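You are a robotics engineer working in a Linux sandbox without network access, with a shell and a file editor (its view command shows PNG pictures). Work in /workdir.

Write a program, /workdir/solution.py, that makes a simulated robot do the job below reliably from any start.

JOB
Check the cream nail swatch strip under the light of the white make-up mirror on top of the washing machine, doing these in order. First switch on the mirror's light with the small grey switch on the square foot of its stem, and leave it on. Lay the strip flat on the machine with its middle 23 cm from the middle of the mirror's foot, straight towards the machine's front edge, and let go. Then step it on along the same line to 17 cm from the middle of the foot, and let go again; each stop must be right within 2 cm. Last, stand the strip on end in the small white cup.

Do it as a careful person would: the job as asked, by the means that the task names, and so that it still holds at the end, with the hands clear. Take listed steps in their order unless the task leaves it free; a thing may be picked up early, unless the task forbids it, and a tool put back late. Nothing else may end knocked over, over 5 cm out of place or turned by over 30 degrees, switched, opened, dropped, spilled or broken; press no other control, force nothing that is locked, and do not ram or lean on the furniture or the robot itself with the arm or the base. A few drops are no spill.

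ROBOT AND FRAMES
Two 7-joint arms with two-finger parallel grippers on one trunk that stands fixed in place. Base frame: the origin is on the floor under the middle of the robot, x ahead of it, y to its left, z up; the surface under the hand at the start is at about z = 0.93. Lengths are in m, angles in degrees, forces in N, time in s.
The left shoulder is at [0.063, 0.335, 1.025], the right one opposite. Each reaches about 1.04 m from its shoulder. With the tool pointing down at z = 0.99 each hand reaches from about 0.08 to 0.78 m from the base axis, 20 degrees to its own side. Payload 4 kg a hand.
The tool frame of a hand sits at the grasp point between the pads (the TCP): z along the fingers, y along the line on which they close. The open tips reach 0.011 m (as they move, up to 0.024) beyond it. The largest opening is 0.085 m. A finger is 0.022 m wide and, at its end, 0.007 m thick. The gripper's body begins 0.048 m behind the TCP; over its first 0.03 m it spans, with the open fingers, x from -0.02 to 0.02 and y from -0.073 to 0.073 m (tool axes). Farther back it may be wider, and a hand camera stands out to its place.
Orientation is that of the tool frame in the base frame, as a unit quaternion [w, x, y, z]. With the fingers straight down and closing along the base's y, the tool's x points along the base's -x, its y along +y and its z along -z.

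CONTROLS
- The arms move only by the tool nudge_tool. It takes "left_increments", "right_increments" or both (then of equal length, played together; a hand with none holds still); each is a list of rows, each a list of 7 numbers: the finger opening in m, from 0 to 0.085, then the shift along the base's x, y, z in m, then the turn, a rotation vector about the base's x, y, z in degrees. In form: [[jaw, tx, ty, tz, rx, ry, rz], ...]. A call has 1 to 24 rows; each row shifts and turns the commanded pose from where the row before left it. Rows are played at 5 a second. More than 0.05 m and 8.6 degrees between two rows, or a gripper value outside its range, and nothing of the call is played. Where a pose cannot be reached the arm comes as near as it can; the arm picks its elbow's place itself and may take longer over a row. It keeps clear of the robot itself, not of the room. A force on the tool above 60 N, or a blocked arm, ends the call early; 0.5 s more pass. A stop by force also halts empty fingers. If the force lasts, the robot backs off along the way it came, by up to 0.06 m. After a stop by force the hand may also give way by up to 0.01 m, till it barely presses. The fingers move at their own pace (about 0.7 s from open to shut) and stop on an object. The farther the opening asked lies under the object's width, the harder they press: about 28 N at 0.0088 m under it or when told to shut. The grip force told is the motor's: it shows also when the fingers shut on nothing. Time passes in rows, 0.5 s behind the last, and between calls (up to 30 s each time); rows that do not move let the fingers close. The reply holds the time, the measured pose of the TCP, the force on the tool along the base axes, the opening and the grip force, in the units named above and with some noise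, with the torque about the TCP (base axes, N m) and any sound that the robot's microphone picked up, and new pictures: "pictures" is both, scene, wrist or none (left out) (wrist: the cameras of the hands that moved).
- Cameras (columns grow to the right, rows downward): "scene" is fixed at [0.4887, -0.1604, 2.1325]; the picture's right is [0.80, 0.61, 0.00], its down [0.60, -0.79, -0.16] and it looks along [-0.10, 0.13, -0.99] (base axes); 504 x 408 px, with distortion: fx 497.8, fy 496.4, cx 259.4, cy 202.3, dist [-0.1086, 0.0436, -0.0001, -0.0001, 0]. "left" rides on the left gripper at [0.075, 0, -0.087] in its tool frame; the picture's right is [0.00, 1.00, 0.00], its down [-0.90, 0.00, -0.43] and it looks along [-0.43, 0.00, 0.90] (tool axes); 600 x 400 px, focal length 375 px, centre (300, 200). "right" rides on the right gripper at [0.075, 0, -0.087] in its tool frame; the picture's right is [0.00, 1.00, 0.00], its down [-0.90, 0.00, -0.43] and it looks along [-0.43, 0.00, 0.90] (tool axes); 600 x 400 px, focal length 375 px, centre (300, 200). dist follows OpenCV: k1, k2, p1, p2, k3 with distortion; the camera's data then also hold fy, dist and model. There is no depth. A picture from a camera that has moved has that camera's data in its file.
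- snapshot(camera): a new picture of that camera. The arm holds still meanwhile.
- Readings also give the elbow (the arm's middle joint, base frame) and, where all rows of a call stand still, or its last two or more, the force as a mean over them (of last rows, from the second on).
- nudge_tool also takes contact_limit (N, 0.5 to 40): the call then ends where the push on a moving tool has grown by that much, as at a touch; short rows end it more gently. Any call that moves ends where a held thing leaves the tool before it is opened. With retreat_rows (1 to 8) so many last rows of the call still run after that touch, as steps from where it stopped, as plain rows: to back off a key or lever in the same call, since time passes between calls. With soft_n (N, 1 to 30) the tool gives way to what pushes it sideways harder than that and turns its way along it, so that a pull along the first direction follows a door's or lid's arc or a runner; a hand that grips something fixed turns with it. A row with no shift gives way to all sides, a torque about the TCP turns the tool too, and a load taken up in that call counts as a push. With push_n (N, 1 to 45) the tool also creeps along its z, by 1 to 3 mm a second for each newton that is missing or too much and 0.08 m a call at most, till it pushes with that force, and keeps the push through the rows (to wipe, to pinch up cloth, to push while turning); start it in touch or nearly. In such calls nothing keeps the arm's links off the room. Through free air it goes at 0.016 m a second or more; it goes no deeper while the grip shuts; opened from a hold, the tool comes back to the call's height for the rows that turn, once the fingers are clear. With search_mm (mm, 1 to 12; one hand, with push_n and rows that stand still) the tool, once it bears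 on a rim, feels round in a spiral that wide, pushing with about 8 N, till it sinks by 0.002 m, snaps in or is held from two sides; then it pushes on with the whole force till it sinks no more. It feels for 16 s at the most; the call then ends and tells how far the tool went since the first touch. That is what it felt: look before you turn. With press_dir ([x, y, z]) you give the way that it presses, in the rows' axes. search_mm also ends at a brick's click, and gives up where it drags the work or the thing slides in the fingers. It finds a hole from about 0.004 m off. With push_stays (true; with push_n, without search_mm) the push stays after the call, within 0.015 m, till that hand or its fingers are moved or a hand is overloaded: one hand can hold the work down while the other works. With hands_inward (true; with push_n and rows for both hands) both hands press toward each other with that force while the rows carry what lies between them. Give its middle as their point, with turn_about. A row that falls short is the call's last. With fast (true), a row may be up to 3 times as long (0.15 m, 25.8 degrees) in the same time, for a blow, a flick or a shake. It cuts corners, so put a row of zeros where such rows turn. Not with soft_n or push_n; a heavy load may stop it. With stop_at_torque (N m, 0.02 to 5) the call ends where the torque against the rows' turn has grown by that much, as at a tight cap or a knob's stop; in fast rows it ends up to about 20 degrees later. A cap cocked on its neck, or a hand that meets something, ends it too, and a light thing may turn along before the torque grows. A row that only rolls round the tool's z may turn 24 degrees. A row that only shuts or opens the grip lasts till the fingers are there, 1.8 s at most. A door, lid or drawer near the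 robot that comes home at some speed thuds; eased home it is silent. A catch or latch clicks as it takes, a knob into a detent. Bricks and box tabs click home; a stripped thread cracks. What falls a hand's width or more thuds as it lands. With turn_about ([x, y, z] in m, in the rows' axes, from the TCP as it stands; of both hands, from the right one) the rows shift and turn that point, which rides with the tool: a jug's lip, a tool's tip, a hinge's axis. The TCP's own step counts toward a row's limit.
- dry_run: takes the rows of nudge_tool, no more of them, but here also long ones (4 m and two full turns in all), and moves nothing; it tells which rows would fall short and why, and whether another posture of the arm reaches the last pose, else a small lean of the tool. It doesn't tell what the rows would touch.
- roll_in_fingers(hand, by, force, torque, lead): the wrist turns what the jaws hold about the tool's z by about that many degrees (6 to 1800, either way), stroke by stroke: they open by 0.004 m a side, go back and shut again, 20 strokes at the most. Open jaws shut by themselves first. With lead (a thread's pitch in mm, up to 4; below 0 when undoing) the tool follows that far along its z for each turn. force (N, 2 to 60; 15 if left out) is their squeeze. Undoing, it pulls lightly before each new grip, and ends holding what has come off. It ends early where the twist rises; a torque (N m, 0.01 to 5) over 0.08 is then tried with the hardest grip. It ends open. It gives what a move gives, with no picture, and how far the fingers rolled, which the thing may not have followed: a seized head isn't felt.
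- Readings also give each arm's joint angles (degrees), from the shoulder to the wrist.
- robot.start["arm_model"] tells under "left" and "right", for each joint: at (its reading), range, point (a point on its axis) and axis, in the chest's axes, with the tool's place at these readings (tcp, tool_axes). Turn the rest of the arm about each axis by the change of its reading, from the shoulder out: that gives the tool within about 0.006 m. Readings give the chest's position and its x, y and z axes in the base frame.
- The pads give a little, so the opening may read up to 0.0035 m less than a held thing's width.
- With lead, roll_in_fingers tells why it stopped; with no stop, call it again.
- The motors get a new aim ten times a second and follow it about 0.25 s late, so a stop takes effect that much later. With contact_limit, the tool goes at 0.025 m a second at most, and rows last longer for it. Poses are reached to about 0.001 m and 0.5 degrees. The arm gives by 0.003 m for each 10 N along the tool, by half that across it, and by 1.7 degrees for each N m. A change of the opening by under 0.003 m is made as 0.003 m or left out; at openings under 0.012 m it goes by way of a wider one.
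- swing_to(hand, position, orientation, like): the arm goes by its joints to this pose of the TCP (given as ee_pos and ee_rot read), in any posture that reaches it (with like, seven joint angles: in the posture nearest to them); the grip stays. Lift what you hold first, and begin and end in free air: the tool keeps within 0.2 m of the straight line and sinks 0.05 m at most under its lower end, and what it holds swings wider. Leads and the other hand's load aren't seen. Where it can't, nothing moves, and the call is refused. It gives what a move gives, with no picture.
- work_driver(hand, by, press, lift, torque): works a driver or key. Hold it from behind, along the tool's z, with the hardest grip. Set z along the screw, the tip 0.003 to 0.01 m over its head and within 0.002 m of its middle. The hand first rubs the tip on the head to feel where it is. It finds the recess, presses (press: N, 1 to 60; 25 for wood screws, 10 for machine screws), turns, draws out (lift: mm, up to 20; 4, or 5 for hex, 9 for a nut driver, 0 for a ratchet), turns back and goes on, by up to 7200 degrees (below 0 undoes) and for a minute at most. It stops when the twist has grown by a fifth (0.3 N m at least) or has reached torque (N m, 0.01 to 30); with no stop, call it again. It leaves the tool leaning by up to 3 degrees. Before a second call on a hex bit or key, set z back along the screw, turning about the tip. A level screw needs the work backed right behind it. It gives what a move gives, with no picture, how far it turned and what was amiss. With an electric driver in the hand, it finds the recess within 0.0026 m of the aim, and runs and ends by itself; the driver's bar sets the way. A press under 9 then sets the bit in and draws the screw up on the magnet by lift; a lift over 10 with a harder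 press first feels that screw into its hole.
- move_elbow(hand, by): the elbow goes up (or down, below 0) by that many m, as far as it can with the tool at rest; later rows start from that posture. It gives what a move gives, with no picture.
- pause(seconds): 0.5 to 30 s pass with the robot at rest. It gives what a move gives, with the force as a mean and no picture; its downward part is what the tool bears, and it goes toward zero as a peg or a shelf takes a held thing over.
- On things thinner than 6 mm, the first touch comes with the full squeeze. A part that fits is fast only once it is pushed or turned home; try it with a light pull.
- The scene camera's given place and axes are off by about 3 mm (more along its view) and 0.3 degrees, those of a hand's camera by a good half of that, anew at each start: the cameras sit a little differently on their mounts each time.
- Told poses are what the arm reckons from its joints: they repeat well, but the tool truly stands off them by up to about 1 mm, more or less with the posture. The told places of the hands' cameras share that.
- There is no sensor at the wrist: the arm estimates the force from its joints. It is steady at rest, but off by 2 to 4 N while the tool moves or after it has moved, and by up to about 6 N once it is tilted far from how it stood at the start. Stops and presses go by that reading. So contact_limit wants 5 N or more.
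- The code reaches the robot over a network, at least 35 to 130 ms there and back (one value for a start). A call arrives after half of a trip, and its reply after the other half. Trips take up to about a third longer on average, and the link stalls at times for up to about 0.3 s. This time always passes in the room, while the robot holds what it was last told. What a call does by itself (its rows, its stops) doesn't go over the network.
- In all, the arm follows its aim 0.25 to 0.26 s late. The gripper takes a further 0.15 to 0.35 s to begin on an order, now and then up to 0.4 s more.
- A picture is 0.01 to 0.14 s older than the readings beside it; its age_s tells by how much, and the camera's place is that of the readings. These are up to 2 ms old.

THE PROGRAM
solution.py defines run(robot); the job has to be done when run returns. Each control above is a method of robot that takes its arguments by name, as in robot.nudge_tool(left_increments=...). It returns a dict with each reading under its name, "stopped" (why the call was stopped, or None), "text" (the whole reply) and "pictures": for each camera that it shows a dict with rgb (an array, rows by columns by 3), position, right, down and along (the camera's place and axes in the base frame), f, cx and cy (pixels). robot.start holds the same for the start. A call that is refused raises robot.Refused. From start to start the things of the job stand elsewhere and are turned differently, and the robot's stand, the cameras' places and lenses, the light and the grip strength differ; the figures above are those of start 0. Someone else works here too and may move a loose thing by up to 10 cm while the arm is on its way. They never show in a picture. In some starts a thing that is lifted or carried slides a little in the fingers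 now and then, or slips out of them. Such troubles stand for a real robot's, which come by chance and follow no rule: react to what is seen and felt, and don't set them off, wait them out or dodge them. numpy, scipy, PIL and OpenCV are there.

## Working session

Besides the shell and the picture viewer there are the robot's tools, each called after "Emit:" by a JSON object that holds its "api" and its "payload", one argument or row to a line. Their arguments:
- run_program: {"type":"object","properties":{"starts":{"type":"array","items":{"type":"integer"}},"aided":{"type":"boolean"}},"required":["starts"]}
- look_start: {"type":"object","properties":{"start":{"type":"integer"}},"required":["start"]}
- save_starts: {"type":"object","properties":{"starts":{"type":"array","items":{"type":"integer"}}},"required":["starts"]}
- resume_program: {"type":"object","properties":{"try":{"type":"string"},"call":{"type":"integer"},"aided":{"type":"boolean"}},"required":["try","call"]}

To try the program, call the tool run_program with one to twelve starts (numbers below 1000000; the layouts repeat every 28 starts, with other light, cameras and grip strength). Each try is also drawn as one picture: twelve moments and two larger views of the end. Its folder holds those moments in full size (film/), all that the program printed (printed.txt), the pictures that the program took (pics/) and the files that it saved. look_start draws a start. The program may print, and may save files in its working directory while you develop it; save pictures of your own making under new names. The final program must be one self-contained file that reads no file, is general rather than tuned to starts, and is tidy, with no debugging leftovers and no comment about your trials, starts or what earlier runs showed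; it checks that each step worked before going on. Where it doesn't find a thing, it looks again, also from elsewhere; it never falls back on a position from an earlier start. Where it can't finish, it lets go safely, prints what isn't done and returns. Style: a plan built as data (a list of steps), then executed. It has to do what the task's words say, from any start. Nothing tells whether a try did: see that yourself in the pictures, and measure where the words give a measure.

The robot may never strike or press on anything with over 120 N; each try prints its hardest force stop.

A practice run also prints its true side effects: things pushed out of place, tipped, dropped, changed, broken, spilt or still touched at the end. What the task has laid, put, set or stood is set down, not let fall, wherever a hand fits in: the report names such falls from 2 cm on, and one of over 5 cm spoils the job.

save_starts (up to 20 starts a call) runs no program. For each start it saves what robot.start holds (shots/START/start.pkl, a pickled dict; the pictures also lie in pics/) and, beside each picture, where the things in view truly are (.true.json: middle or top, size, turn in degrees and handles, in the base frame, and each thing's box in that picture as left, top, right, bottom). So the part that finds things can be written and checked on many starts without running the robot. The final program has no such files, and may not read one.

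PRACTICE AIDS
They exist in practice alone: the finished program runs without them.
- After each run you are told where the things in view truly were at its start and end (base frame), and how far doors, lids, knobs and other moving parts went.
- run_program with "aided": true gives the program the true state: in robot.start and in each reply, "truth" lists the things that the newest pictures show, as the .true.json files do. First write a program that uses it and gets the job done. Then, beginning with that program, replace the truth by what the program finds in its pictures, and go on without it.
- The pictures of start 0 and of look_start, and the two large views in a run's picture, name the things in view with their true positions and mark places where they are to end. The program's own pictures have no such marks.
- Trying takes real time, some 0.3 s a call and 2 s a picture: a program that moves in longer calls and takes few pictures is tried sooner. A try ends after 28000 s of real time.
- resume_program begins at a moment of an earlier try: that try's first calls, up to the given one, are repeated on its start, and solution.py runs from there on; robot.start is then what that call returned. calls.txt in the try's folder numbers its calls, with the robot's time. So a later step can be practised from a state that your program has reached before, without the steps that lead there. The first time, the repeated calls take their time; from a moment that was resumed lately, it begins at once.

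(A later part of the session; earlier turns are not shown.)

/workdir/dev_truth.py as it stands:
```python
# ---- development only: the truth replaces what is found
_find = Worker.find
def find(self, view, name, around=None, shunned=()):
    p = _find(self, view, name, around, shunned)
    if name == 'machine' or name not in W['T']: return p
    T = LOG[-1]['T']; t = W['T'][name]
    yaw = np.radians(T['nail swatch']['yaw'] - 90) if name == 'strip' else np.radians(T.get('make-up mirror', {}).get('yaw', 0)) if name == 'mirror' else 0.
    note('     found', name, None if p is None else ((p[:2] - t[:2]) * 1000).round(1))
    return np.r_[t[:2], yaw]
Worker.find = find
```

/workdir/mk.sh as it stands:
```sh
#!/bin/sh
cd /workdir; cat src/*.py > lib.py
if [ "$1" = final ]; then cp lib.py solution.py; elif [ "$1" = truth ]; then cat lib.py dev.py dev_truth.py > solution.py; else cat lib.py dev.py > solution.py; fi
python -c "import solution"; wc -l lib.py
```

```bash
cd /workdir && cat src/1_base.py src/3_arm.py src/4_plan.py
```

```text
"""Check a nail swatch strip under a make-up mirror's light, then stand it in a cup.

The job is the list of steps in PLAN. Things are found by fitting outlines of
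their shapes to the pictures, and a move is first tried on a model of the arm
and of what stands around it. Lengths are in m and angles in radians.

A place is (x, y, yaw) on the machine's top. A stance is a tool pose given as
(x, y, z, azimuth, lean, roll): the fingers lean from straight down towards the
azimuth, and with no roll the hand's camera is on that side, too.
"""
import contextlib
import copy
import itertools
from collections import namedtuple

import cv2
import numpy as np
from scipy import fft, ndimage
from scipy.spatial.transform import Rotation

HANDS = ("left", "right")
UP = np.array([0.0, 0.0, 1.0])
TOP = 0.93                                  # height of the machine's top
STRIP = np.array([0.100, 0.030, 0.014])     # length, width, thickness
CUP_HEIGHT, CUP_RADIUS, CUP_FLOOR = 0.075, 0.030, 0.008
# In the mirror's frame: origin under the foot, y towards the stem.
FOOT_MIDDLE = np.array([0.0, -0.004, 0.0])
ROCKER_ON_END = np.array([0.037, -0.023, 0.032])
HEAD_CENTRE = np.array([0.0, 0.025, 0.200])
WIDE, AROUND_STRIP, SHUT = 0.085, 0.046, 0.0    # finger openings
LIFT = 0.03                                 # how high the strip is carried
POSE_SCALE = np.array([1, 1, 1, 0.3, 0.3, 0.3])     # weighs shifts against turns


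class Setback(Exception):
    """Something didn't go as planned; the step may be tried again."""


# ---------------------------------------------------------------- geometry

def frame(position=(0, 0, 0), axes=np.eye(3)):
    """Rigid transform(s) as 4 x 4 matrices."""
    position, axes = np.asarray(position, float), np.asarray(axes, float)
    shape = np.broadcast_shapes(position.shape[:-1], axes.shape[:-2])
    pose = np.zeros(shape + (4, 4))
    pose[..., :3, :3], pose[..., :3, 3], pose[..., 3, 3] = axes, position, 1
    return pose


def columns(*values):
    return np.stack(np.broadcast_arrays(*values), -1).astype(float)


def grid(*axes):
    return np.array(list(itertools.product(*axes)), float)


def turn(order, *angles):
    """Rotation matrices from intrinsic Euler angles."""
    angles = columns(*angles)
    matrices = Rotation.from_euler(order, angles.reshape(-1, len(order))).as_matrix()
    return matrices.reshape(angles.shape[:-1] + (3, 3))


def standing(place):
    """The frame(s) of place(s) on the machine's top."""
    x, y, yaw = np.moveaxis(np.asarray(place, float), -1, 0)
    return frame(columns(x, y, TOP), turn("Z", yaw))


def tool_pose(stance):
    azimuth, lean, roll = np.moveaxis(stance[..., 3:], -1, 0)
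    return frame(stance[..., :3], turn("ZYZ", azimuth, np.pi - lean, np.pi + roll))


def stance_near(pose, stance):
    """Of the stances that give a pose, the one nearest to a given stance."""
    fingers = pose[:3, 2]
    azimuth = stance[3] + wrapped(np.arctan2(fingers[1], fingers[0]) - stance[3], np.pi)
    lean = np.arctan2(fingers[:2] @ heading(azimuth), -fingers[2])
    rest = turn("ZY", azimuth, np.pi - lean).T @ pose[:3, :3]
    roll = stance[5] + wrapped(np.arctan2(-rest[1, 0], -rest[0, 0]) - stance[5])
    return np.r_[pose[:3, 3], azimuth, lean, roll]


def carried(pose, points):
    """Points (m, 3) given in a frame or in n frames, in the base frame."""
    return points @ np.swapaxes(pose[..., :3, :3], -1, -2) + pose[..., None, :3, 3]


def difference(start, goal):
    """Shifts and rotation vectors (n, 6) that lead from n poses to n others."""
    spin = goal[:, :3, :3] @ np.swapaxes(start[:, :3, :3], 1, 2)
    return np.c_[goal[:, :3, 3] - start[:, :3, 3], Rotation.from_matrix(spin).as_rotvec()]


def distances(pose, poses):
    """How far a pose is off each of n others, turns included."""
    return np.linalg.norm(difference(pose[None], poses) * POSE_SCALE, axis=1)


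def heading(yaw):
    return columns(np.cos(yaw), np.sin(yaw))


def wrapped(angle, period=2 * np.pi):
    return (angle + period / 2) % period - period / 2


def apart(a, b):
    return float(np.hypot(a[0] - b[0], a[1] - b[1]))


# ---------------------------------------------------------- the arm's model

def tip_reach(opening):
    """How far the finger tips stand beyond the TCP; they swing on links."""
    return np.sqrt(0.0571 ** 2 - (opening / 2 - 0.005) ** 2) - 0.032


def hand_spheres(opening):
    """Spheres (x, y, z, radius) in the tool frame that cover fingers, hand and wrist."""
    tip, half = tip_reach(opening), opening / 2
    knuckle = np.array([0, 0.056 + 0.14 * half, -0.06 - 0.55 * half, 0.013])
    side = [(x, half + 0.0035, tip - back, 0.004)
            for x in (-0.0075, 0, 0.0075) for back in np.linspace(0.0035, 0.035, 5)]
    side += [(x, half + 0.007, tip - back, 0.007)
             for x in (-0.004, 0.004) for back in (0.014, 0.024, 0.034)]
    side += [(x, half + 0.011, tip - 0.046, 0.011) for x in (-0.008, 0.008)]
    side += list(np.linspace((0, half + 0.024, tip - 0.048, 0.013), knuckle, 4))
    side += [(0, half + 0.006, tip - 0.06, 0.02), (0, 0.014, -0.072, 0.024)]
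    side += [(-0.047, 0.01, z, 0.017) for z in (-0.084, -0.108)] + [(0.055, 0.03, -0.158, 0.024)]
    middle = [(0, 0, z, 0.042) for z in np.arange(-0.11, -0.3, -0.03)]
    middle += [(0.08, 0, -0.097, 0.022), (0.056, 0, -0.115, 0.014), (0.06, 0, -0.158, 0.024)]
    return np.vstack([side, np.multiply(side, (1, -1, 1, 1)), middle])


STRIP_SPHERES = grid(np.linspace(-0.045, 0.045, 7), (-0.01, 0.01), [0.006], [0.006])
# The frame of a strip that lies on its side, in that of its place.
ON_SIDE = frame((0, STRIP[2] / 2, STRIP[1] / 2), turn("X", np.pi / 2))


class Arm:
    """One arm's kinematics. Its methods take n postures (n, 7) at once."""

    def __init__(self, start, hand):
        model = start["arm_model"][hand]
        chest = frame(start["chest position"], np.transpose(start["chest axes"]))
        self.rest = np.radians(model["at"])
        self.limits = np.radians(model["range"])
        self.points = carried(chest, np.array(model["point"]))
        self.axes = np.array(model["axis"]) @ chest[:3, :3].T
        self.axes /= np.linalg.norm(self.axes, axis=1, keepdims=True)
        tool_axes = Rotation.from_matrix(np.transpose(model["tool_axes"])).as_matrix()
        self.tool = chest @ frame(model["tcp"], tool_axes)

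    def forward(self, postures):
        """The tool's poses, then a point on and the direction of each joint's axis."""
        axes, origin, points, directions = np.eye(3), np.zeros((len(postures), 3)), [], []
        for point, axis, angle in zip(self.points, self.axes, (postures - self.rest).T):
            cross, angle = np.cross(np.eye(3), axis), angle[:, None, None]
            points.append(axes @ point + origin)
            axes = axes @ (np.eye(3) + np.sin(angle) * cross + (1 - np.cos(angle)) * (cross @ cross))
            directions.append(axes @ axis)
            origin = points[-1] - axes @ point
        return frame(origin, axes) @ self.tool, np.stack(points, 1), np.stack(directions, 1)

    def follow(self, postures, goals):
        """The postures that reach nearby poses with the least motion, and what they miss by."""
        for _ in range(3):
            tools, points, axes = self.forward(postures)
            miss = POSE_SCALE * difference(tools, goals)
            effect = POSE_SCALE * np.dstack([np.cross(axes, tools[:, None, :3, 3] - points), axes])
            damped = np.swapaxes(effect, 1, 2) @ effect + 1e-4 * np.eye(6)
            postures = postures + (effect @ np.linalg.solve(damped, miss[..., None]))[..., 0]
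        return postures, np.linalg.norm(miss, axis=1)

    def spheres(self, postures, opening, held=None):
        """Centres (n, m, 3) and radii (m) of spheres on the arm and on a strip held so."""
        tools, points, _ = self.forward(postures)
        hand = hand_spheres(opening)
        centres = [carried(tools, hand[:, :3])]
        centres += [np.linspace(points[:, a], points[:, a + 2], 7, axis=1)[:, 1:] for a in (1, 3)]
        radii = [hand[:, 3], np.full(12, 0.06)]
        if held is not None:
            centres.append(carried(tools @ held, STRIP_SPHERES[:, :3]))
            radii.append(STRIP_SPHERES[:, 3])
        return np.concatenate(centres, 1), np.concatenate(radii)


# ---------------------------------------------------------------- planning

# A box in a thing's frame whose upright edges may be rounded, and the gaps to it
# that a move needs and that it would like.
Solid = namedtuple("Solid", "pose half rounding need wish")


def block(x0, x1, y0, y1, z0, z1, need, wish):
    low, high = np.array([x0, y0, z0]), np.array([x1, y1, z1])
    return Solid(frame((low + high) / 2), (high - low) / 2, 0.0, need, wish)


def drum(pose, radius, half_height, need, wish):
    return Solid(pose, np.array([radius, radius, half_height]), radius, need, wish)


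# The machine's frame has its origin at the middle of the top's front edge, x to the back.
SOLIDS = {
    "machine": [block(-0.04, 0.7, -1.0, 0.33, -1.0, -0.002, 0.0, 0.001),
                block(0.33, 0.7, -1.0, 1.0, 0.52, 1.2, 0.015, 0.05),      # wall cabinet
                block(0.64, 0.8, -1.0, 1.0, 0.0, 0.6, 0.0, 0.03),         # wall
                block(-1.0, 0.7, 0.68, 1.0, -1.0, 1.2, 0.01, 0.06)],      # heater and side wall
    "mirror": [block(-0.069, 0.069, -0.058, 0.056, 0.0, 0.027, 0.001, 0.006),
               block(-0.040, -0.020, -0.066, -0.05, 0.0, 0.027, 0.001, 0.006),
               drum(frame((0, 0.025, 0.07)), 0.008, 0.05, 0.005, 0.02),
               drum(frame(HEAD_CENTRE, turn("X", np.pi / 2)), 0.107, 0.012, 0.008, 0.04)],
    "cup": [drum(frame(UP * CUP_HEIGHT / 2), CUP_RADIUS, CUP_HEIGHT / 2, 0.005, 0.03)],
    "pot": [drum(frame(UP * 0.009), 0.022, 0.009, 0.002, 0.015)],
}
POLE = drum(frame((-0.03, 0, 1.3)), 0.05, 0.5, 0.03, 0.08)

# A stretch of a route: where it ends, the fingers' opening, the frame of a held strip
# in the tool's, whether it may bend, and the thing that it is meant to enter.
Leg = namedtuple("Leg", "goal opening held bends enters", defaults=(None, False, None))
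BENDS = np.array([(0, 0, 0), (-0.05, 0, 0), (0, 0.05, 0), (0, -0.05, 0), (0, 0, 0.06), (0, 0, 0.12),
                  (-0.1, 0, 0.05), (-0.2, 0, 0.05), (0, 0.12, 0.03), (0, -0.12, 0.03)])


def solids_at(places):
    """The (name, solid) pairs of the things whose places are known, in the base frame."""
    return [(name, solid._replace(pose=standing(places[name]) @ solid.pose))
            for name in SOLIDS if name in places for solid in SOLIDS[name]]


def gaps(solid, centres, radii):
    """The gap between a solid and the nearest of each row of spheres."""
    local = (centres - np.float32(solid.pose[:3, 3])) @ np.float32(solid.pose[:3, :3])
    beyond = np.abs(local) - np.float32(solid.half - [solid.rounding, solid.rounding, 0])
    x, y, z = np.moveaxis(np.maximum(beyond, 0), -1, 0)
    side = np.maximum(np.sqrt(x * x + y * y) - np.float32(solid.rounding), 0)
    return (np.sqrt(side * side + z * z) - np.float32(radii)).min(-1)


def crowding(gap, need, wish):
    """A cost that is 0 from the gap wished for on, and endless under the one needed."""
    return np.where(gap < need, np.inf, np.maximum((wish - gap) / (wish - need), 0) ** 2)


def path(start, goal, bend, shift, spin):
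    """Stances from start to goal in steps of that size at most, bulging by bend."""
    change = np.abs(goal - start)
    count = max(np.max(np.linalg.norm(change[..., :3], axis=-1)
                       + 4 * np.linalg.norm(bend, axis=-1)) / shift,
                np.max(np.hypot(change[..., 3] + change[..., 5], change[..., 4])) / spin)
    share = np.linspace(0, 1, int(count) + 2).reshape((-1,) + (1,) * np.ndim(goal))
    stances = start + share * (goal - start)
    stances[..., :3] += 4 * share * (1 - share) * bend
    return stances


def try_leg(arm, solids, postures, starts, leg):
    """For n ways to go a leg: the costs, the postures at the end and the best bends."""
    bends = BENDS if leg.bends else BENDS[:1]
    ways = np.repeat(np.arange(len(postures)), len(bends))
    bends = np.tile(bends, (len(postures), 1))
    held = None if leg.held is None else leg.held[ways]
    solids = [solid for name, solid in solids if name != leg.enters]
    posture, cost = postures[ways], 2 * np.linalg.norm(bends, axis=1)
    spaces, slacks = [], []
    for pose in tool_pose(path(starts[ways], leg.goal[ways], bends, 0.05, 0.2)):
        previous, (posture, miss) = posture, arm.follow(posture, pose)
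        stride = np.abs(posture - previous).max(1)
        cost += np.where(miss < 0.003, 0.1 * stride + 5 * np.maximum(stride - 0.25, 0), np.inf)
        centres, radii = arm.spheres(posture, leg.opening, held)
        centres = np.float32(centres)
        spaces.append([gaps(solid, centres, radii) for solid in solids])
        slacks.append(np.minimum(posture - arm.limits[:, 0], arm.limits[:, 1] - posture).min(1))
    # A leg that begins in a tight spot may leave it.
    for solid, gap in zip(solids, np.moveaxis(spaces, 1, 0)):
        cost += crowding(gap[1:].min(0), np.minimum(solid.need, gap[0] - 0.001), solid.wish)
    cost += crowding(np.min(slacks[1:], 0), np.minimum(0.06, slacks[0] - 0.01), 0.4)
    best = np.arange(0, len(ways), len(ways) // len(postures))
    best = best + cost.reshape(len(postures), -1).argmin(1)
    return cost[best], posture[best], bends[best]


def try_route(arm, solids, posture, stance, legs, costs):
    """Add to the costs of n options what their legs cost from this posture and stance."""
    costs = costs.copy()
    postures, stances = np.tile(posture, (len(costs), 1)), np.tile(stance, (len(costs), 1))
    for leg in legs:
        live = np.flatnonzero(np.isfinite(costs))
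        if not len(live):
            break
        # Options that have been alike so far are tried once.
        _, unlike, copies = np.unique(np.c_[postures, leg.goal][live].round(5), axis=0,
                                      return_index=True, return_inverse=True)
        tried = live[unlike]
        part = leg._replace(goal=leg.goal[tried], held=None if leg.held is None else leg.held[tried])
        cost, ends, _ = try_leg(arm, solids, postures[tried], stances[tried], part)
        costs[live] += cost[copies.ravel()]
        postures[live], stances = ends[copies.ravel()], leg.goal
    return costs


def tips_at(point, azimuth, lean, opening):
    """The stance(s) with the lowest edge of the finger tips at a point."""
    stance = columns(*np.moveaxis(point, -1, 0), azimuth, lean, 0)
    edge = columns(-0.011 * np.sign(lean), 0, tip_reach(opening))
    stance[..., :3] -= (tool_pose(stance)[..., :3, :3] @ edge[..., None])[..., 0]
    return stance


def moved(stance, up=0.0, back=0.0, aside=0.0):
    """The stance(s) raised, drawn back along the fingers and shifted along their closing line."""
    axes = tool_pose(stance)[..., :3, :3]
    stance = stance.copy()
    stance[..., :3] += up * UP + (axes @ columns(0, aside, -back)[..., None])[..., 0]
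    return stance


def hover(stance):
    """From where the hand's camera sees the place of a stance well."""
    return moved(stance, up=0.04, back=0.075)


def pinch(place, azimuth, lean, along, aside):
    """The stances that pinch a strip lying at a place, that far off its middle,
    and the pinched strip's frame in the tool's."""
    azimuth = azimuth + wrapped(place[2], np.pi)
    spot = place[:2] + along[:, None] * heading(azimuth)
    stance = tips_at(columns(*spot.T, TOP + 0.0015), azimuth, lean, STRIP[1])
    held = np.linalg.inv(tool_pose(stance)) @ standing(columns(*place[:2], azimuth))
    return moved(stance, aside=aside), held


def roomy_places(places, count=5):
    """Places for the strip that lie clear of the other things and not far off, the best first."""
    others = [places[name] for name in ("mirror", "cup", "pot") if name in places]

    def merit(spot):
        return min(0.18, *(apart(spot, other) for other in others)) - 0.1 * apart(spot, places["strip"])

    spots = grid((0.12, 0.19, 0.26), np.linspace(-0.2, 0.2, 5), [0])
    spots = sorted(carried(standing(places["machine"]), spots), key=merit, reverse=True)
    return [np.r_[spot[:2], places["machine"][2]] for spot in spots[:count]]


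def way_out(places):
    """The short shift that takes the strip best clear of other things and of the top's edges."""
    shifts = ring(0.04, 0)
    ends = standing(places["strip"] + shifts)
    centres, radii = carried(ends, STRIP_SPHERES[:, :3]), STRIP_SPHERES[:, 3]
    x, y = (np.linalg.inv(standing(places["machine"])) @ ends)[:, :2, 3].T
    room = [gaps(solid, centres, radii) for name, solid in solids_at(places) if name != "machine"]
    room = np.min([*room, x - 0.02, 0.3 - np.abs(y)], 0)
    remote = np.linalg.norm(ends[:, :2, 3] - roomy_places(places)[0][:2], axis=1)
    return shifts[np.argmax(np.minimum(room, 0.08) - 0.3 * remote)]


def upright_in(cup, held, azimuth, roll):
    """The stances at which a held strip stands on the cup's floor."""
    lean = np.pi / 2 - np.arctan2(held[..., 2, 0], held[..., 0, 0])
    stance = columns(cup[0], cup[1], TOP + CUP_FLOOR, azimuth, lean, roll)
    lower_end = carried(tool_pose(stance) @ held, STRIP[None] * [0.5, 0, 0.5])[:, 0]
    stance[:, :3] += stance[:, :3] - lower_end
    return stance


# A route turns the known places and n options into legs. Its first leg ends where
# the hand's camera sees the thing to be worked on.

def press_route(places, options):
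    azimuth, lean = options.T
    spot = carried(standing(places["mirror"]), ROCKER_ON_END[None])[0]
    touch = tips_at(spot, azimuth, lean, SHUT)
    return [Leg(hover(touch), WIDE, bends=True), Leg(moved(touch, 0.008), SHUT), Leg(touch, SHUT)]


def drag_route(places, options):
    azimuth, lean = options.T
    touch = tips_at(np.r_[places["strip"][:2], TOP + STRIP[2]], azimuth, lean, SHUT)
    end = touch + np.r_[way_out(places), 0, 0, 0]
    return [Leg(hover(touch), WIDE, bends=True), Leg(moved(touch, LIFT), SHUT), Leg(touch, SHUT),
            Leg(end, SHUT), Leg(moved(end, LIFT), SHUT), Leg(hover(end), WIDE)]


def pick_route(places, options, opening=AROUND_STRIP):
    take, held = pinch(places["strip"], *options.T[:4])
    return [Leg(hover(take), WIDE, bends=True), Leg(moved(take, LIFT), opening),
            Leg(take, opening), Leg(moved(take, LIFT), STRIP[1], held)]


def roomy_pick_route(places, options):
    return pick_route(places, options, AROUND_STRIP + 0.008)


def lay_route(places, options):
    _, lean, along, _, azimuth = options.T
    put, held = pinch(places["stop"], azimuth, lean, along, 0.0)
    return pick_route(places, options) + [
        Leg(moved(put, LIFT), STRIP[1], held, bends=True), Leg(put, AROUND_STRIP),
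        Leg(moved(put, LIFT), AROUND_STRIP), Leg(hover(put), WIDE)]


def insert_route(places, options, held):
    azimuth, roll, aside = options.T[-3:]
    held = np.broadcast_to(held, (len(options), 4, 4))
    behind = places["cup"][:2] - 0.06 * heading(azimuth)
    watch = columns(*behind.T, TOP + CUP_HEIGHT + 0.115, azimuth, np.radians(42), roll)
    put = upright_in(places["cup"], held, azimuth, roll)
    return [Leg(moved(watch, aside=aside), STRIP[1], held, bends=True),
            Leg(moved(put, CUP_HEIGHT + 0.008), STRIP[1], held),
            Leg(put, AROUND_STRIP, enters="cup"), Leg(hover(put), WIDE, enters="cup")]


def cup_route(places, options):
    pick = pick_route(places, options)
    return pick + insert_route(places, options, pick[-1].held)


def options_of(*choices):
    """All combinations of (value, cost) choices, as rows of values and their summed costs."""
    values = grid(*[[value for value, _ in choice] for choice in choices])
    return values, grid(*[[cost for _, cost in choice] for choice in choices]).sum(1)


def angles(degrees, best=0.0, cost=0.0):
    """Choices of an angle that cost so much for each degree off the best one."""
    return [(np.radians(value), cost * abs(value - best)) for value in degrees]


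HALF_TURNS = angles((0, -180, 180), 0, 0.001)
OFF_CENTRE = [(0, 0), (-0.004, 0.6), (0.004, 0.6)]      # makes room for one of the fingers
PICK_CHOICES = (HALF_TURNS, angles((-15, 0, 15, 30, 45), 22, 0.003),
                [(0, 0), (-0.02, 0.2), (0.02, 0.2), (-0.035, 0.8), (0.035, 0.8)])
INSERT_CHOICES = (angles(range(-120, 121, 20)), angles((-180, 180)), [(-0.06, 0), (0.06, 0)])
PRESS_OPTIONS = options_of(angles(range(-150, 151, 15), 45, 0.002),
                           angles((20, 30, 40, 50, 60), 35, 0.005))
DRAG_OPTIONS = options_of(angles(range(-150, 151, 30), 0, 0.002), angles((15, 30, 45, 60), 15, 0.01))
PICK_OPTIONS = options_of(*PICK_CHOICES, [(0, 0)])
LAY_OPTIONS = options_of(*PICK_CHOICES, OFF_CENTRE, HALF_TURNS + angles((-90, -45, 45, 90), 0, 0.04))
CUP_OPTIONS = options_of(HALF_TURNS, angles((30, 40, 48), 48, 0.04), [(-0.039, 0)], [(0, 0)],
                         *INSERT_CHOICES)
INSERT_OPTIONS = options_of(*INSERT_CHOICES)
```

```bash
cd /workdir && cat src/5_job.py; cat dev.py; cat brief.py
```

```text
# --------------------------------------------------------------- the robot

# Joint angles at which either arm is out of the other's way and of the scene camera's.
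PARKED = np.radians([15, -17, 28, 101, 3, 80, 23])
PARKED_ROOM = {"left": block(-0.1, 0.42, 0.34, 0.6, 1.1, 1.6, 0.02, 0.08),
               "right": block(-0.1, 0.42, -0.6, -0.34, 1.1, 1.6, 0.02, 0.08)}
# Stances from which a hand's camera can search the machine's top.
LOOKOUTS = [(hand, np.r_[0.36, side * y, 1.22, np.radians([side * azimuth, lean, 0])])
            for hand, side in (("right", -1), ("left", 1))
            for y, azimuth, lean in ((0.2, 0, 20), (0.24, 0, 45), (0.2, -15, 60))]


class Body:
    """The robot's controls, and what is known of its state."""

    def __init__(self, robot):
        self.robot = robot
        self.readings = dict(robot.start)
        self.arms = {hand: Arm(robot.start, hand) for hand in HANDS}
        self.stances = {hand: stance_near(self.pose(hand), np.zeros(6)) for hand in HANDS}
        self.openings = dict.fromkeys(HANDS, WIDE)
        self.heard = None

    def call(self, control, **arguments):
        try:
            reply = getattr(self.robot, control)(**arguments)
        except self.robot.Refused as refusal:
            raise Setback(f"{control} was refused: {refusal}") from refusal
        self.readings.update(reply)
        self.heard = reply.get("heard")
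        return reply

    def posture(self, hand):
        return np.radians(self.readings[f"{hand}_joint angles"])

    def pose(self, hand):
        w, x, y, z = self.readings[f"{hand}_ee_rot"]
        return frame(self.readings[f"{hand}_ee_pos"], Rotation.from_quat([x, y, z, w]).as_matrix())

    def width(self, hand):
        return self.readings[f"{hand}_gripper_width"]

    def holds(self, hand):
        return self.openings[hand] == SHUT and self.width(hand) > 0.007

    def grip(self, hand, opening):
        if opening != self.openings[hand]:
            self.openings[hand] = opening
            self.call("nudge_tool", **{f"{hand}_increments": [[opening] + [0.0] * 6] * 2})

    def move(self, hand, goal, bend=(0, 0, 0), step=0.035, touch=None, press=None):
        """Move towards a stance; returns why it stopped, if it did.

        With touch it ends at that force; with press it pushes down that hard meanwhile.
        """
        stances = path(self.stances[hand], goal, np.array(bend), step, 0.12)
        poses = tool_pose(stances)
        steps = difference(poses[:-1], poses[1:])
        rows = columns(self.openings[hand], *steps.T[:3], *np.degrees(steps.T[3:]))
        guard = {"contact_limit": touch} if touch else {}
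        if press:
            guard = {"push_n": press, "press_dir": [0, 0, -1]}
        for part in np.array_split(rows, (len(rows) + 23) // 24):
            stopped = self.call("nudge_tool", **{f"{hand}_increments": part.tolist()}, **guard)["stopped"]
            if stopped:
                nearest = stances[np.argmin(distances(self.pose(hand), poses))]
                self.stances[hand] = stance_near(self.pose(hand), nearest)
                return stopped
        self.stances[hand] = stance_near(self.pose(hand), goal) if press else goal
        return None

    def go(self, hand, goal, **manner):
        """Move to a stance through what should be free air, and make up for a small miss."""
        for tolerance in (0.0035, 0.005, 0.007):
            stopped = self.move(hand, goal, **manner)
            if stopped:
                raise Setback(stopped)
            if distances(self.pose(hand), tool_pose(goal[None]))[0] < tolerance:
                return
            self.stances[hand], manner = stance_near(self.pose(hand), goal), {"touch": 10}
        raise Setback("the arm fell short")

    def swing(self, hand, posture):
        pose = self.arms[hand].forward(posture[None])[0][0]
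        x, y, z, w = Rotation.from_matrix(pose[:3, :3]).as_quat().tolist()
        stopped = self.call("swing_to", hand=hand, position=pose[:3, 3].tolist(),
                            orientation=[w, x, y, z], like=np.degrees(posture).tolist())["stopped"]
        self.stances[hand] = stance_near(self.pose(hand) if stopped else pose, np.zeros(6))
        if stopped:
            raise Setback(stopped)

    def view(self, camera):
        """A new picture in which the robot's own arms are masked."""
        view = View(self.call("snapshot", camera=camera)["pictures"][camera])
        for hand, arm in self.arms.items():
            centres, radii = arm.spheres(self.posture(hand)[None], min(self.width(hand), WIDE))
            view.hide_spheres(centres[0], radii + 0.002)
        return view


# ----------------------------------------------------------------- the job

class Worker(Body):
    """Keeps track of the things on the machine and works on them."""

    def __init__(self, robot):
        super().__init__(robot)
        self.places = {}
        self.shapes = {}            # in which the things were last seen
        self.lost = set(SHAPES)     # things whose places can't be trusted
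        self.measured = set()       # things whose places were taken from close by
        self.marks = {}             # places as the less exact scene camera sees them
        self.finders = {}           # the cameras whose finds still await a close look
        self.doubted = []           # (camera, thing, place) that a close look didn't bear out
        self.vain_looks = []        # tool poses from which a close look found nothing
        self.parked = set()
        self.held = None            # the strip's frame in the tool's
        self.taken_at = None        # the stance at which the strip was picked up
        self.setbacks = 0           # within the present step
        self.troubled = False       # whether there has been a setback at all

    # Looking

    def find(self, view, name, around=None, shunned=()):
        """The best sighting of a thing, anywhere or around a place; None if it isn't there."""
        bounds = np.array([0.15, 0.6, -0.28, 0.28])
        if name != "machine":
            bounds = np.repeat(self.places["machine"][:2], 2) + (0.0, 0.6, -0.38, 0.315)
        if around is not None:
            bounds = np.clip(square(around, 0.13), bounds[[0, 0, 2, 2]], bounds[[1, 1, 3, 3]])
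        shunned = [*shunned, *(self.places[other] for other in {"pot", "cup"} - {name} - self.lost)]
        shapes = [SHAPES[name]]
        if name == "strip" and self.troubled:
            shapes += [STRIP_FACE_DOWN, STRIP_ON_SIDE]
        found = [s for shape in shapes for s in sightings(view, shape, bounds)
                 if all(apart(s.place, other) > 0.03 for other in shunned)]
        return max(found, key=lambda s: 2 * s.fit + s.weakest + s.seen, default=None)

    def view(self, camera, of=None):
        """A new picture with the arms masked, and for a close one what else is in the way."""
        view = super().view(camera)
        for hand in HANDS:
            if self.held is not None and self.holds(hand):
                view.hide_hull(carried(self.pose(hand) @ self.held, *HULLS["strip"]))
        if of not in (None, "mirror"):
            self.mask(view, "mirror")
        return view

    def mask(self, view, name):
        """Hide a thing that stands in the way of seeing others."""
        if name not in self.lost:
            for points in HULLS.get(name, ()):
                view.hide_hull(carried(standing(self.places[name]), points))

    def has_left(self, view, name, place, leeway):
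        """Whether a view shows that a thing is no longer at a place."""
        there = settle(view, self.shapes[name], place)
        found = self.find(view, name, place) if there.seen > 0.6 else None
        if found is not None:
            return apart((found if found.fit > there.fit + 0.05 else there).place, place) > leeway
        return there.seen > 0.35 and there.fit < 0.3 * min(there.seen / 0.6, 1)

    def accept(self, name, sighting):
        self.places[name], self.shapes[name] = sighting.place, sighting.shape
        self.lost.discard(name)

    def lose(self, name):
        self.lost.add(name)
        self.measured.discard(name)
        self.marks.pop(name, None)

    def look(self, camera):
        """Notice in a new picture what has moved, and search it for what is lost."""
        view, scene = self.view(camera), camera == "scene"
        for name in SHAPES:
            if scene and name != "machine" and name not in self.lost:
                leeway = 0.006 if name in self.marks else 0.02
                if self.has_left(view, name, self.marks.get(name, self.places[name]), leeway):
                    self.lose(name)
            if name in self.lost and (name != "strip" or self.held is None):
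                doubted = [doubt[2] for doubt in self.doubted if doubt[:2] == (camera, name)]
                found = self.find(view, name, shunned=doubted)
                if found is not None:
                    self.accept(name, found)
                    self.finders[name] = camera
                    if scene:
                        self.marks[name] = found.place
            if "machine" in self.lost:
                break
            self.mask(view, name)
        # The scene camera is off by about as much everywhere as it is at the mirror.
        if "mirror" in self.marks.keys() & self.measured:
            error = (self.marks["mirror"] - self.places["mirror"]) * (1, 1, 0)
            for name in self.marks.keys() - self.measured:
                self.places[name] = self.marks[name] - error

    def cameras(self):
        """The cameras to look through in turn, each with a new point of view."""
        yield "scene"
        if len(self.parked) < len(HANDS):
            self.park(*HANDS)
            yield "scene"
        for hand, stance in LOOKOUTS:
            self.travel(hand, Leg(stance[None], WIDE, bends=True))
            yield hand

    def locate(self, *names):
        """Bring the places up to date, looking from elsewhere until these things are found."""
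        for camera in self.cameras():
            self.look(camera)
            missing = self.lost & {"machine", *names}
            if not missing:
                return
        self.doubted.clear()
        raise Setback("not found: " + ", ".join(sorted(missing)))

    def inspect(self, hand, name):
        """Measure a thing's place with the camera of a hand that is over it."""
        view = self.view(hand, of=name)
        found, finder = self.find(view, name, self.places[name]), self.finders.pop(name, None)
        if found is None:
            self.doubted.append((finder, name, self.places[name]))
            self.vain_looks.append(self.pose(hand))
            self.lose(name)
            raise Setback(f"the {name} isn't where it was expected")
        if name in self.marks and apart(found.place, self.marks[name]) > 0.02:
            del self.marks[name]
        self.accept(name, found)
        self.measured.add(name)
        return view

    def sees_strip_in_cup(self):
        return any(stands_in_cup(self.view(camera), self.places["cup"]) for camera in self.cameras())

    # Getting about

    def solids(self, hand):
        """What the arm has to keep clear of, with the other arm parked."""
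        robot = [POLE] + [PARKED_ROOM[other] for other in HANDS if other != hand]
        return solids_at(self.places) + [("robot", solid) for solid in robot]

    def costs(self, hand, legs, costs):
        return try_route(self.arms[hand], self.solids(hand), self.posture(hand),
                         self.stances[hand], legs, costs)

    def travel(self, hand, leg, **manner):
        """Go a leg by the best way round what stands in between."""
        self.park(*(other for other in HANDS if other != hand))
        cost, _, bend = try_leg(self.arms[hand], self.solids(hand), self.posture(hand)[None],
                                self.stances[hand][None], leg)
        if not np.isfinite(cost[0]):
            raise Setback("there is no free way")
        self.parked.discard(hand)
        self.go(hand, leg.goal[0], bend=bend[0], **manner)

    def park(self, *hands):
        for hand in hands:
            if hand in self.parked:
                continue
            if self.places:
                home = stance_near(self.arms[hand].forward(PARKED[None])[0][0], np.zeros(6))
                with contextlib.suppress(Setback):
                    self.travel(hand, Leg(home[None], self.width(hand), bends=True))
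            self.swing(hand, PARKED)
            self.parked.add(hand)

    def choose(self, route, options, hands=HANDS, **supposed):
        """The hand and the option (as one row) that go a route best; None if none can."""
        values, costs = options
        # After a setback other options get their turn, above all those with a new point of view.
        costs = costs + np.random.default_rng(self.setbacks).random(len(costs)) * 0.2 * self.setbacks
        least, choice = np.inf, None
        for part in np.array_split(np.argsort(costs), 1 + len(costs) // 160):
            legs = route({**self.places, **supposed}, values[part])
            repeats = sum(distances(pose, tool_pose(legs[0].goal)) < 0.06 for pose in self.vain_looks)
            for hand in hands if costs[part[0]] < least else ():
                totals = self.costs(hand, legs, costs[part] + repeats)
                if totals.min() < least:
                    least, choice = totals.min(), (hand, values[part[totals.argmin()], None])
        return choice

    def survey(self, name, route, options, hands=HANDS):
        """Bring a hand over a thing and measure its place; returns the hand and its route."""
        for _ in range(4):
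            choice = self.choose(route, options, hands)
            if choice is None:
                raise Setback(f"there is no way to the {name}")
            hand, option = choice
            self.travel(hand, route(self.places, option)[0])
            if self.held is None:
                self.grip(hand, WIDE)
            self.inspect(hand, name)
            legs = route(self.places, option)
            settled = np.abs((legs[0].goal[0] - self.stances[hand]) * POSE_SCALE).max() < 0.025
            if settled and np.isfinite(self.costs(hand, legs[1:], np.zeros(1))[0]):
                return hand, legs
        raise Setback(f"the {name} can't be got in reach")

    def approach(self, name, route, options, hands=HANDS):
        """Survey a thing, go close over it and see that it is still there."""
        for _ in range(3):
            hand, legs = self.survey(name, route, options, hands)
            if self.held is None:
                self.grip(hand, legs[1].opening)
            self.go(hand, legs[1].goal[0], touch=10)
            if not self.has_left(self.view(hand, of=name), name, self.places[name], 0.006):
                return hand, legs
            self.go(hand, legs[0].goal[0])
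            self.locate(name)
        raise Setback(f"the {name} doesn't stay in one place")

    # Handling the strip

    def lower(self, hand, leg, touch):
        """Go down a leg until something is felt; returns how far that was above its end."""
        self.move(hand, leg.goal[0], step=0.003, touch=touch)
        return self.stances[hand][2] - leg.goal[0, 2]

    def pick(self, hand, take, lift):
        if self.lower(hand, take, 8) > 0.003:
            raise Setback("a finger met something beside the strip")
        self.grip(hand, SHUT)
        self.lose("strip")
        flat, on_side = np.abs(self.width(hand) - STRIP[1:]) < 0.005
        if not (flat or on_side):
            raise Setback("the fingers didn't close on the strip")
        self.held = lift.held[0] if flat else lift.held[0] @ ON_SIDE
        self.taken_at = take.goal[0]
        self.go(hand, lift.goal[0], step=0.01)

    def set_down(self, hand, put, *retreat):
        """Lower the strip until it rests, let go and draw back."""
        above = self.stances[hand]
        early = self.lower(hand, put._replace(goal=moved(put.goal, -0.002)), 7) > 0.016
        if not self.holds(hand):
            raise Setback("the strip slipped out of the fingers")
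        if early:
            self.go(hand, above, step=0.01)
            raise Setback("the strip met something on its way down")
        self.grip(hand, put.opening)
        self.held = None
        for leg in retreat:
            self.go(hand, leg.goal[0], step=0.015)

    def free_strip(self):
        """Slide the strip under the finger tips until there is room to pinch it."""
        for _ in range(3):
            if self.choose(roomy_pick_route, PICK_OPTIONS) or not self.choose(drag_route, DRAG_OPTIONS):
                return
            hand, (_, _, touch, end, *retreat) = self.approach("strip", drag_route, DRAG_OPTIONS)
            shift = end.goal[0] - touch.goal[0]
            self.lower(hand, touch._replace(goal=moved(touch.goal, -0.002)), 7)
            self.move(hand, self.stances[hand] + shift, step=0.003, press=10)
            self.lose("strip")
            for leg in retreat:
                self.go(hand, leg.goal[0], step=0.015)
            self.grip(hand, WIDE)
            self.inspect(hand, "strip")

    def shift_strip(self, place):
        """Take the strip, lay it down at a place and measure where it lies."""
        self.places["stop"] = place
        hand, (_, _, take, lift, carry, *put_down) = self.approach("strip", lay_route, LAY_OPTIONS)
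        self.pick(hand, take, lift)
        self.travel(hand, carry)
        self.set_down(hand, *put_down)
        self.grip(hand, WIDE)
        self.places["strip"] = place
        self.inspect(hand, "strip")

    def withdraw(self):
        """Put back what is held, let go and park the arms."""
        self.troubled = True
        for hand in HANDS:
            if self.holds(hand) and self.held is not None:
                way_back = Leg(moved(self.taken_at, LIFT)[None], STRIP[1], self.held[None], bends=True)
                with contextlib.suppress(Setback):
                    self.travel(hand, way_back)
                on_top = moved(self.stances[hand], TOP - self.stances[hand][2])
                self.move(hand, on_top, step=0.004, touch=7)
            if self.holds(hand):
                self.grip(hand, min(WIDE, self.width(hand) + 0.016))
            if self.stances[hand][2] < TOP + 0.1:
                self.move(hand, moved(self.stances[hand], LIFT), step=0.01)
                self.move(hand, hover(self.stances[hand]))
        self.held = None
        self.park(*HANDS)
        for hand in HANDS:
            self.grip(hand, WIDE)

    # The steps

    def switch_on(self):
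        self.locate("mirror")
        for force in (18, 28, 40):
            hand, (watch, above, touch) = self.approach("mirror", press_route, PRESS_OPTIONS)
            self.lower(hand, touch._replace(goal=moved(touch.goal, -0.006 - 0.0013 * force)), force)
            clicked = "click" in str(self.heard)
            self.go(hand, above.goal[0], step=0.01)
            self.go(hand, watch.goal[0])
            self.grip(hand, WIDE)
            glow = ring_glow(self.inspect(hand, "mirror"), self.places["mirror"])
            dark = glow < -0.15
            if glow > -0.03 or (clicked and not dark):
                return
        raise Setback("the light doesn't come on")

    def stop(self, distance):
        """The place that far from the middle of the foot, towards the front edge."""
        self.locate("mirror")
        if "mirror" not in self.measured:
            self.survey("mirror", press_route, PRESS_OPTIONS)
        foot = carried(standing(self.places["mirror"]), FOOT_MIDDLE[None])[0, :2]
        yaw = self.places["machine"][2]
        return np.r_[foot - distance * heading(yaw), yaw]

    def lay(self, distance):
        stop = self.stop(distance)
        if "strip" in self.lost:
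            self.locate("strip")
        self.free_strip()
        self.shift_strip(stop)
        if self.shapes["strip"] is STRIP_ON_SIDE:
            raise Setback("the strip lies on its side")
        miss = apart(self.places["strip"], self.stop(distance))
        if miss > 0.01:
            raise Setback(f"the strip lies {100 * miss:.1f} cm off its stop")

    def make_room(self):
        """Lay the strip in a roomier place if it can't be taken to the cup from where it is."""
        if self.choose(cup_route, CUP_OPTIONS):
            return
        self.free_strip()
        for place in roomy_places(self.places):
            if (self.choose(cup_route, CUP_OPTIONS, strip=place)
                    and self.choose(lay_route, LAY_OPTIONS, stop=place)):
                self.shift_strip(place)
                return

    def stand_in_cup(self):
        self.locate("cup")
        if "strip" in self.lost:
            try:
                self.locate("strip")
            except Setback:
                if self.sees_strip_in_cup():
                    return
                raise
        self.make_room()
        hand, (_, _, take, lift, *_) = self.approach("strip", cup_route, CUP_OPTIONS)
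        self.pick(hand, take, lift)
        self.look("scene")
        _, (_, _, *put_down) = self.approach(
            "cup", lambda places, options: insert_route(places, options, self.held),
            INSERT_OPTIONS, [hand])
        self.set_down(hand, *put_down)
        self.park(hand)
        if not self.sees_strip_in_cup():
            raise Setback("the strip isn't seen in the cup")


Step = namedtuple("Step", "words action arguments")

PLAN = [
    Step("switch on the mirror's light", Worker.switch_on, ()),
    Step("lay the strip 23 cm from the mirror's foot", Worker.lay, (0.23,)),
    Step("step the strip on to 17 cm from the mirror's foot", Worker.lay, (0.17,)),
    Step("stand the strip on end in the cup", Worker.stand_in_cup, ()),
]
ATTEMPTS = 10


def carry_out(worker, step):
    """Try a step until it has worked, starting afresh after each setback."""
    for attempt in range(ATTEMPTS):
        worker.setbacks = attempt
        try:
            step.action(worker, *step.arguments)
            return True
        except Setback as setback:
            print(f"Setback while trying to {step.words}: {setback}")
            with contextlib.suppress(Setback):
                worker.withdraw()
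    return False


def run(robot):
    worker = Worker(robot)
    with contextlib.suppress(Setback):
        worker.park(*HANDS)
    for index, step in enumerate(PLAN):
        if not carry_out(worker, step):
            print("Not done: " + "; ".join(left.words for left in PLAN[index:]))
            return
        print(f"Done: {step.words}")


# ---- development only
import pickle, time, traceback, builtins
_run = run
np.set_printoptions(precision=4, suppress=True, linewidth=200)
LOG = []
W = {}
OUT = []
def note(*a): OUT.append(' '.join(str(x) for x in a))
def print(*a): note(*a); builtins.print(str(a[0]).replace('Setback while trying to ', 'SB ')[:150]) if not str(a[0]).startswith('Done') else None
def _truth(reply):
    T = {t['name']: t for t in reply.get('truth', [])}
    out = {}
    if 'mirror light switch' in T: out['mirror'] = np.array(T['mirror light switch']['pivot'][:2]) - [.037, -.033]
    for k, n in (('strip', 'nail swatch'), ('cup', 'rinsing cup'), ('pot', 'gel polish pot')):
        if n in T: out[k] = np.array(T[n]['centre'])
    return T, out
_call = Body.call
def call(self, control, **a):
    W['w'] = self; W['n'] = W.get('n', 0) + 1
    r = _call(self, control, **a)
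    if control == 'snapshot':
        T, out = _truth(r); W['T'] = out
        p = dict(r['pictures'][a['camera']]); p['rgb'] = cv2.imencode('.png', p['rgb'])[1]
        LOG.append(dict(n=W['n'], camera=a['camera'], picture=p, T=T, truth=out, readings={k: v for k, v in self.readings.items() if k not in ('pictures', 'truth', 'arm_model')},
                        places=dict(self.places), held=self.held, stack=[f.name for f in traceback.extract_stack()[-9:-1]]))
        s = T.get('nail swatch')
        note(f"  {W['n']} snap {a['camera']}", {k: v.round(3).tolist() for k, v in out.items()}, s and (s['yaw'], s['tilt']))
    else:
        h = a.get('hand') or ('left' if 'left_increments' in a else 'right')
        note(f"  {W['n']} t{r['t']} {control[:5]} {h[0]} {r[h + '_ee_pos']} q{np.round(r[h + '_joint angles']).astype(int).tolist()} w{r[h + '_gripper_width']} F{r[h + '_wrist_force']}", r.get('heard') or '', (r['stopped'] or '')[:110])
    return r
Body.call = call
def _wrap(name, show):
    f = getattr(Worker, name)
    def g(self, *a, **k):
        t = time.process_time(); r = f(self, *a, **k); note(f'  -> {name} {time.process_time() - t:.1f}s', show(self, r, *a)); return r
    setattr(Worker, name, g)
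def _err(w, n): return f"{n} {w.places[n][:2].round(3)} {np.degrees(w.places[n][2]):.1f}" + (f" e{((w.places[n][:2] - W['T'][n][:2]) * 1000).round(1)}" if n in W['T'] else '')
_wrap('choose', lambda w, r, *a: r)
_wrap('has_left', lambda w, r, v, n, *a: (n, bool(r)))
_wrap('lower', lambda w, r, *a: round(r, 4))
_wrap('sees_strip_in_cup', lambda w, r, *a: r)
_wrap('inspect', lambda w, r, h, n, *a: _err(w, n) + (f' glow {ring_glow(r, w.places[n]):.2f}' if n == 'mirror' else ''))
_wrap('look', lambda w, r, *a: (' | '.join(_err(w, n) for n in w.places if n != 'stop'), w.lost))
def run(robot):
    try: _run(robot)
    except Exception: note(traceback.format_exc()); traceback.print_exc()
    pickle.dump(LOG, open('log.pkl', 'wb')); open('dev.txt', 'w').write('\n'.join(OUT) + '\n')
import sys,re,glob
# the decisions of a run, in short
for d in sorted(glob.glob(f'runs/{int(sys.argv[1]):03d}_start*')):
    if len(sys.argv)>2 and d.split('start')[1] not in sys.argv[2:]: continue
    print('==',d); n=0; out=[]
    for l in open(d+'/dev.txt'):
        l=l.strip(); m=re.match(r'(\d+) ',l)
        if m: n=int(m.group(1))
        if l.startswith('-> choose'): out.append(f"{n}:C"+re.sub(r'\s+|array|[()\[\]\']','',l.split('s',2)[2]))
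        elif l.startswith('-> inspect'): out.append(f"{n}:"+re.sub(r'\[[^e]*\] ','',l.split('s ',1)[1],count=1).replace('  ',' '))
        elif l.startswith('-> has_left') and 'True' in l: out.append(f"{n}:LEFT"+l.split('s ',1)[1].split(',')[0])
        elif l.startswith('-> lower') and not l.endswith(' 0.0'): out.append(f"{n}:low {l.split()[-1]}")
        elif l.startswith('-> sees'): out.append(f"{n}:incup {l.split()[-1]}")
        elif l.startswith(('Setback','Not','Trace')): out.append(f"{n}:{l.upper()[-60:]}")
        elif l.startswith('Done'): out.append('DONE\n')
        elif m and 'stopped' in l and 'as much as was asked' not in l: out.append(f"{n}:STOP {l[l.index('stopped'):][:90]}")
        elif m and ('thud' in l): out.append(f"{n}:THUD")
    print(' '.join(out).rstrip())
```

```bash
cd /workdir && ./mk.sh
```

```text
1251 lib.py
```

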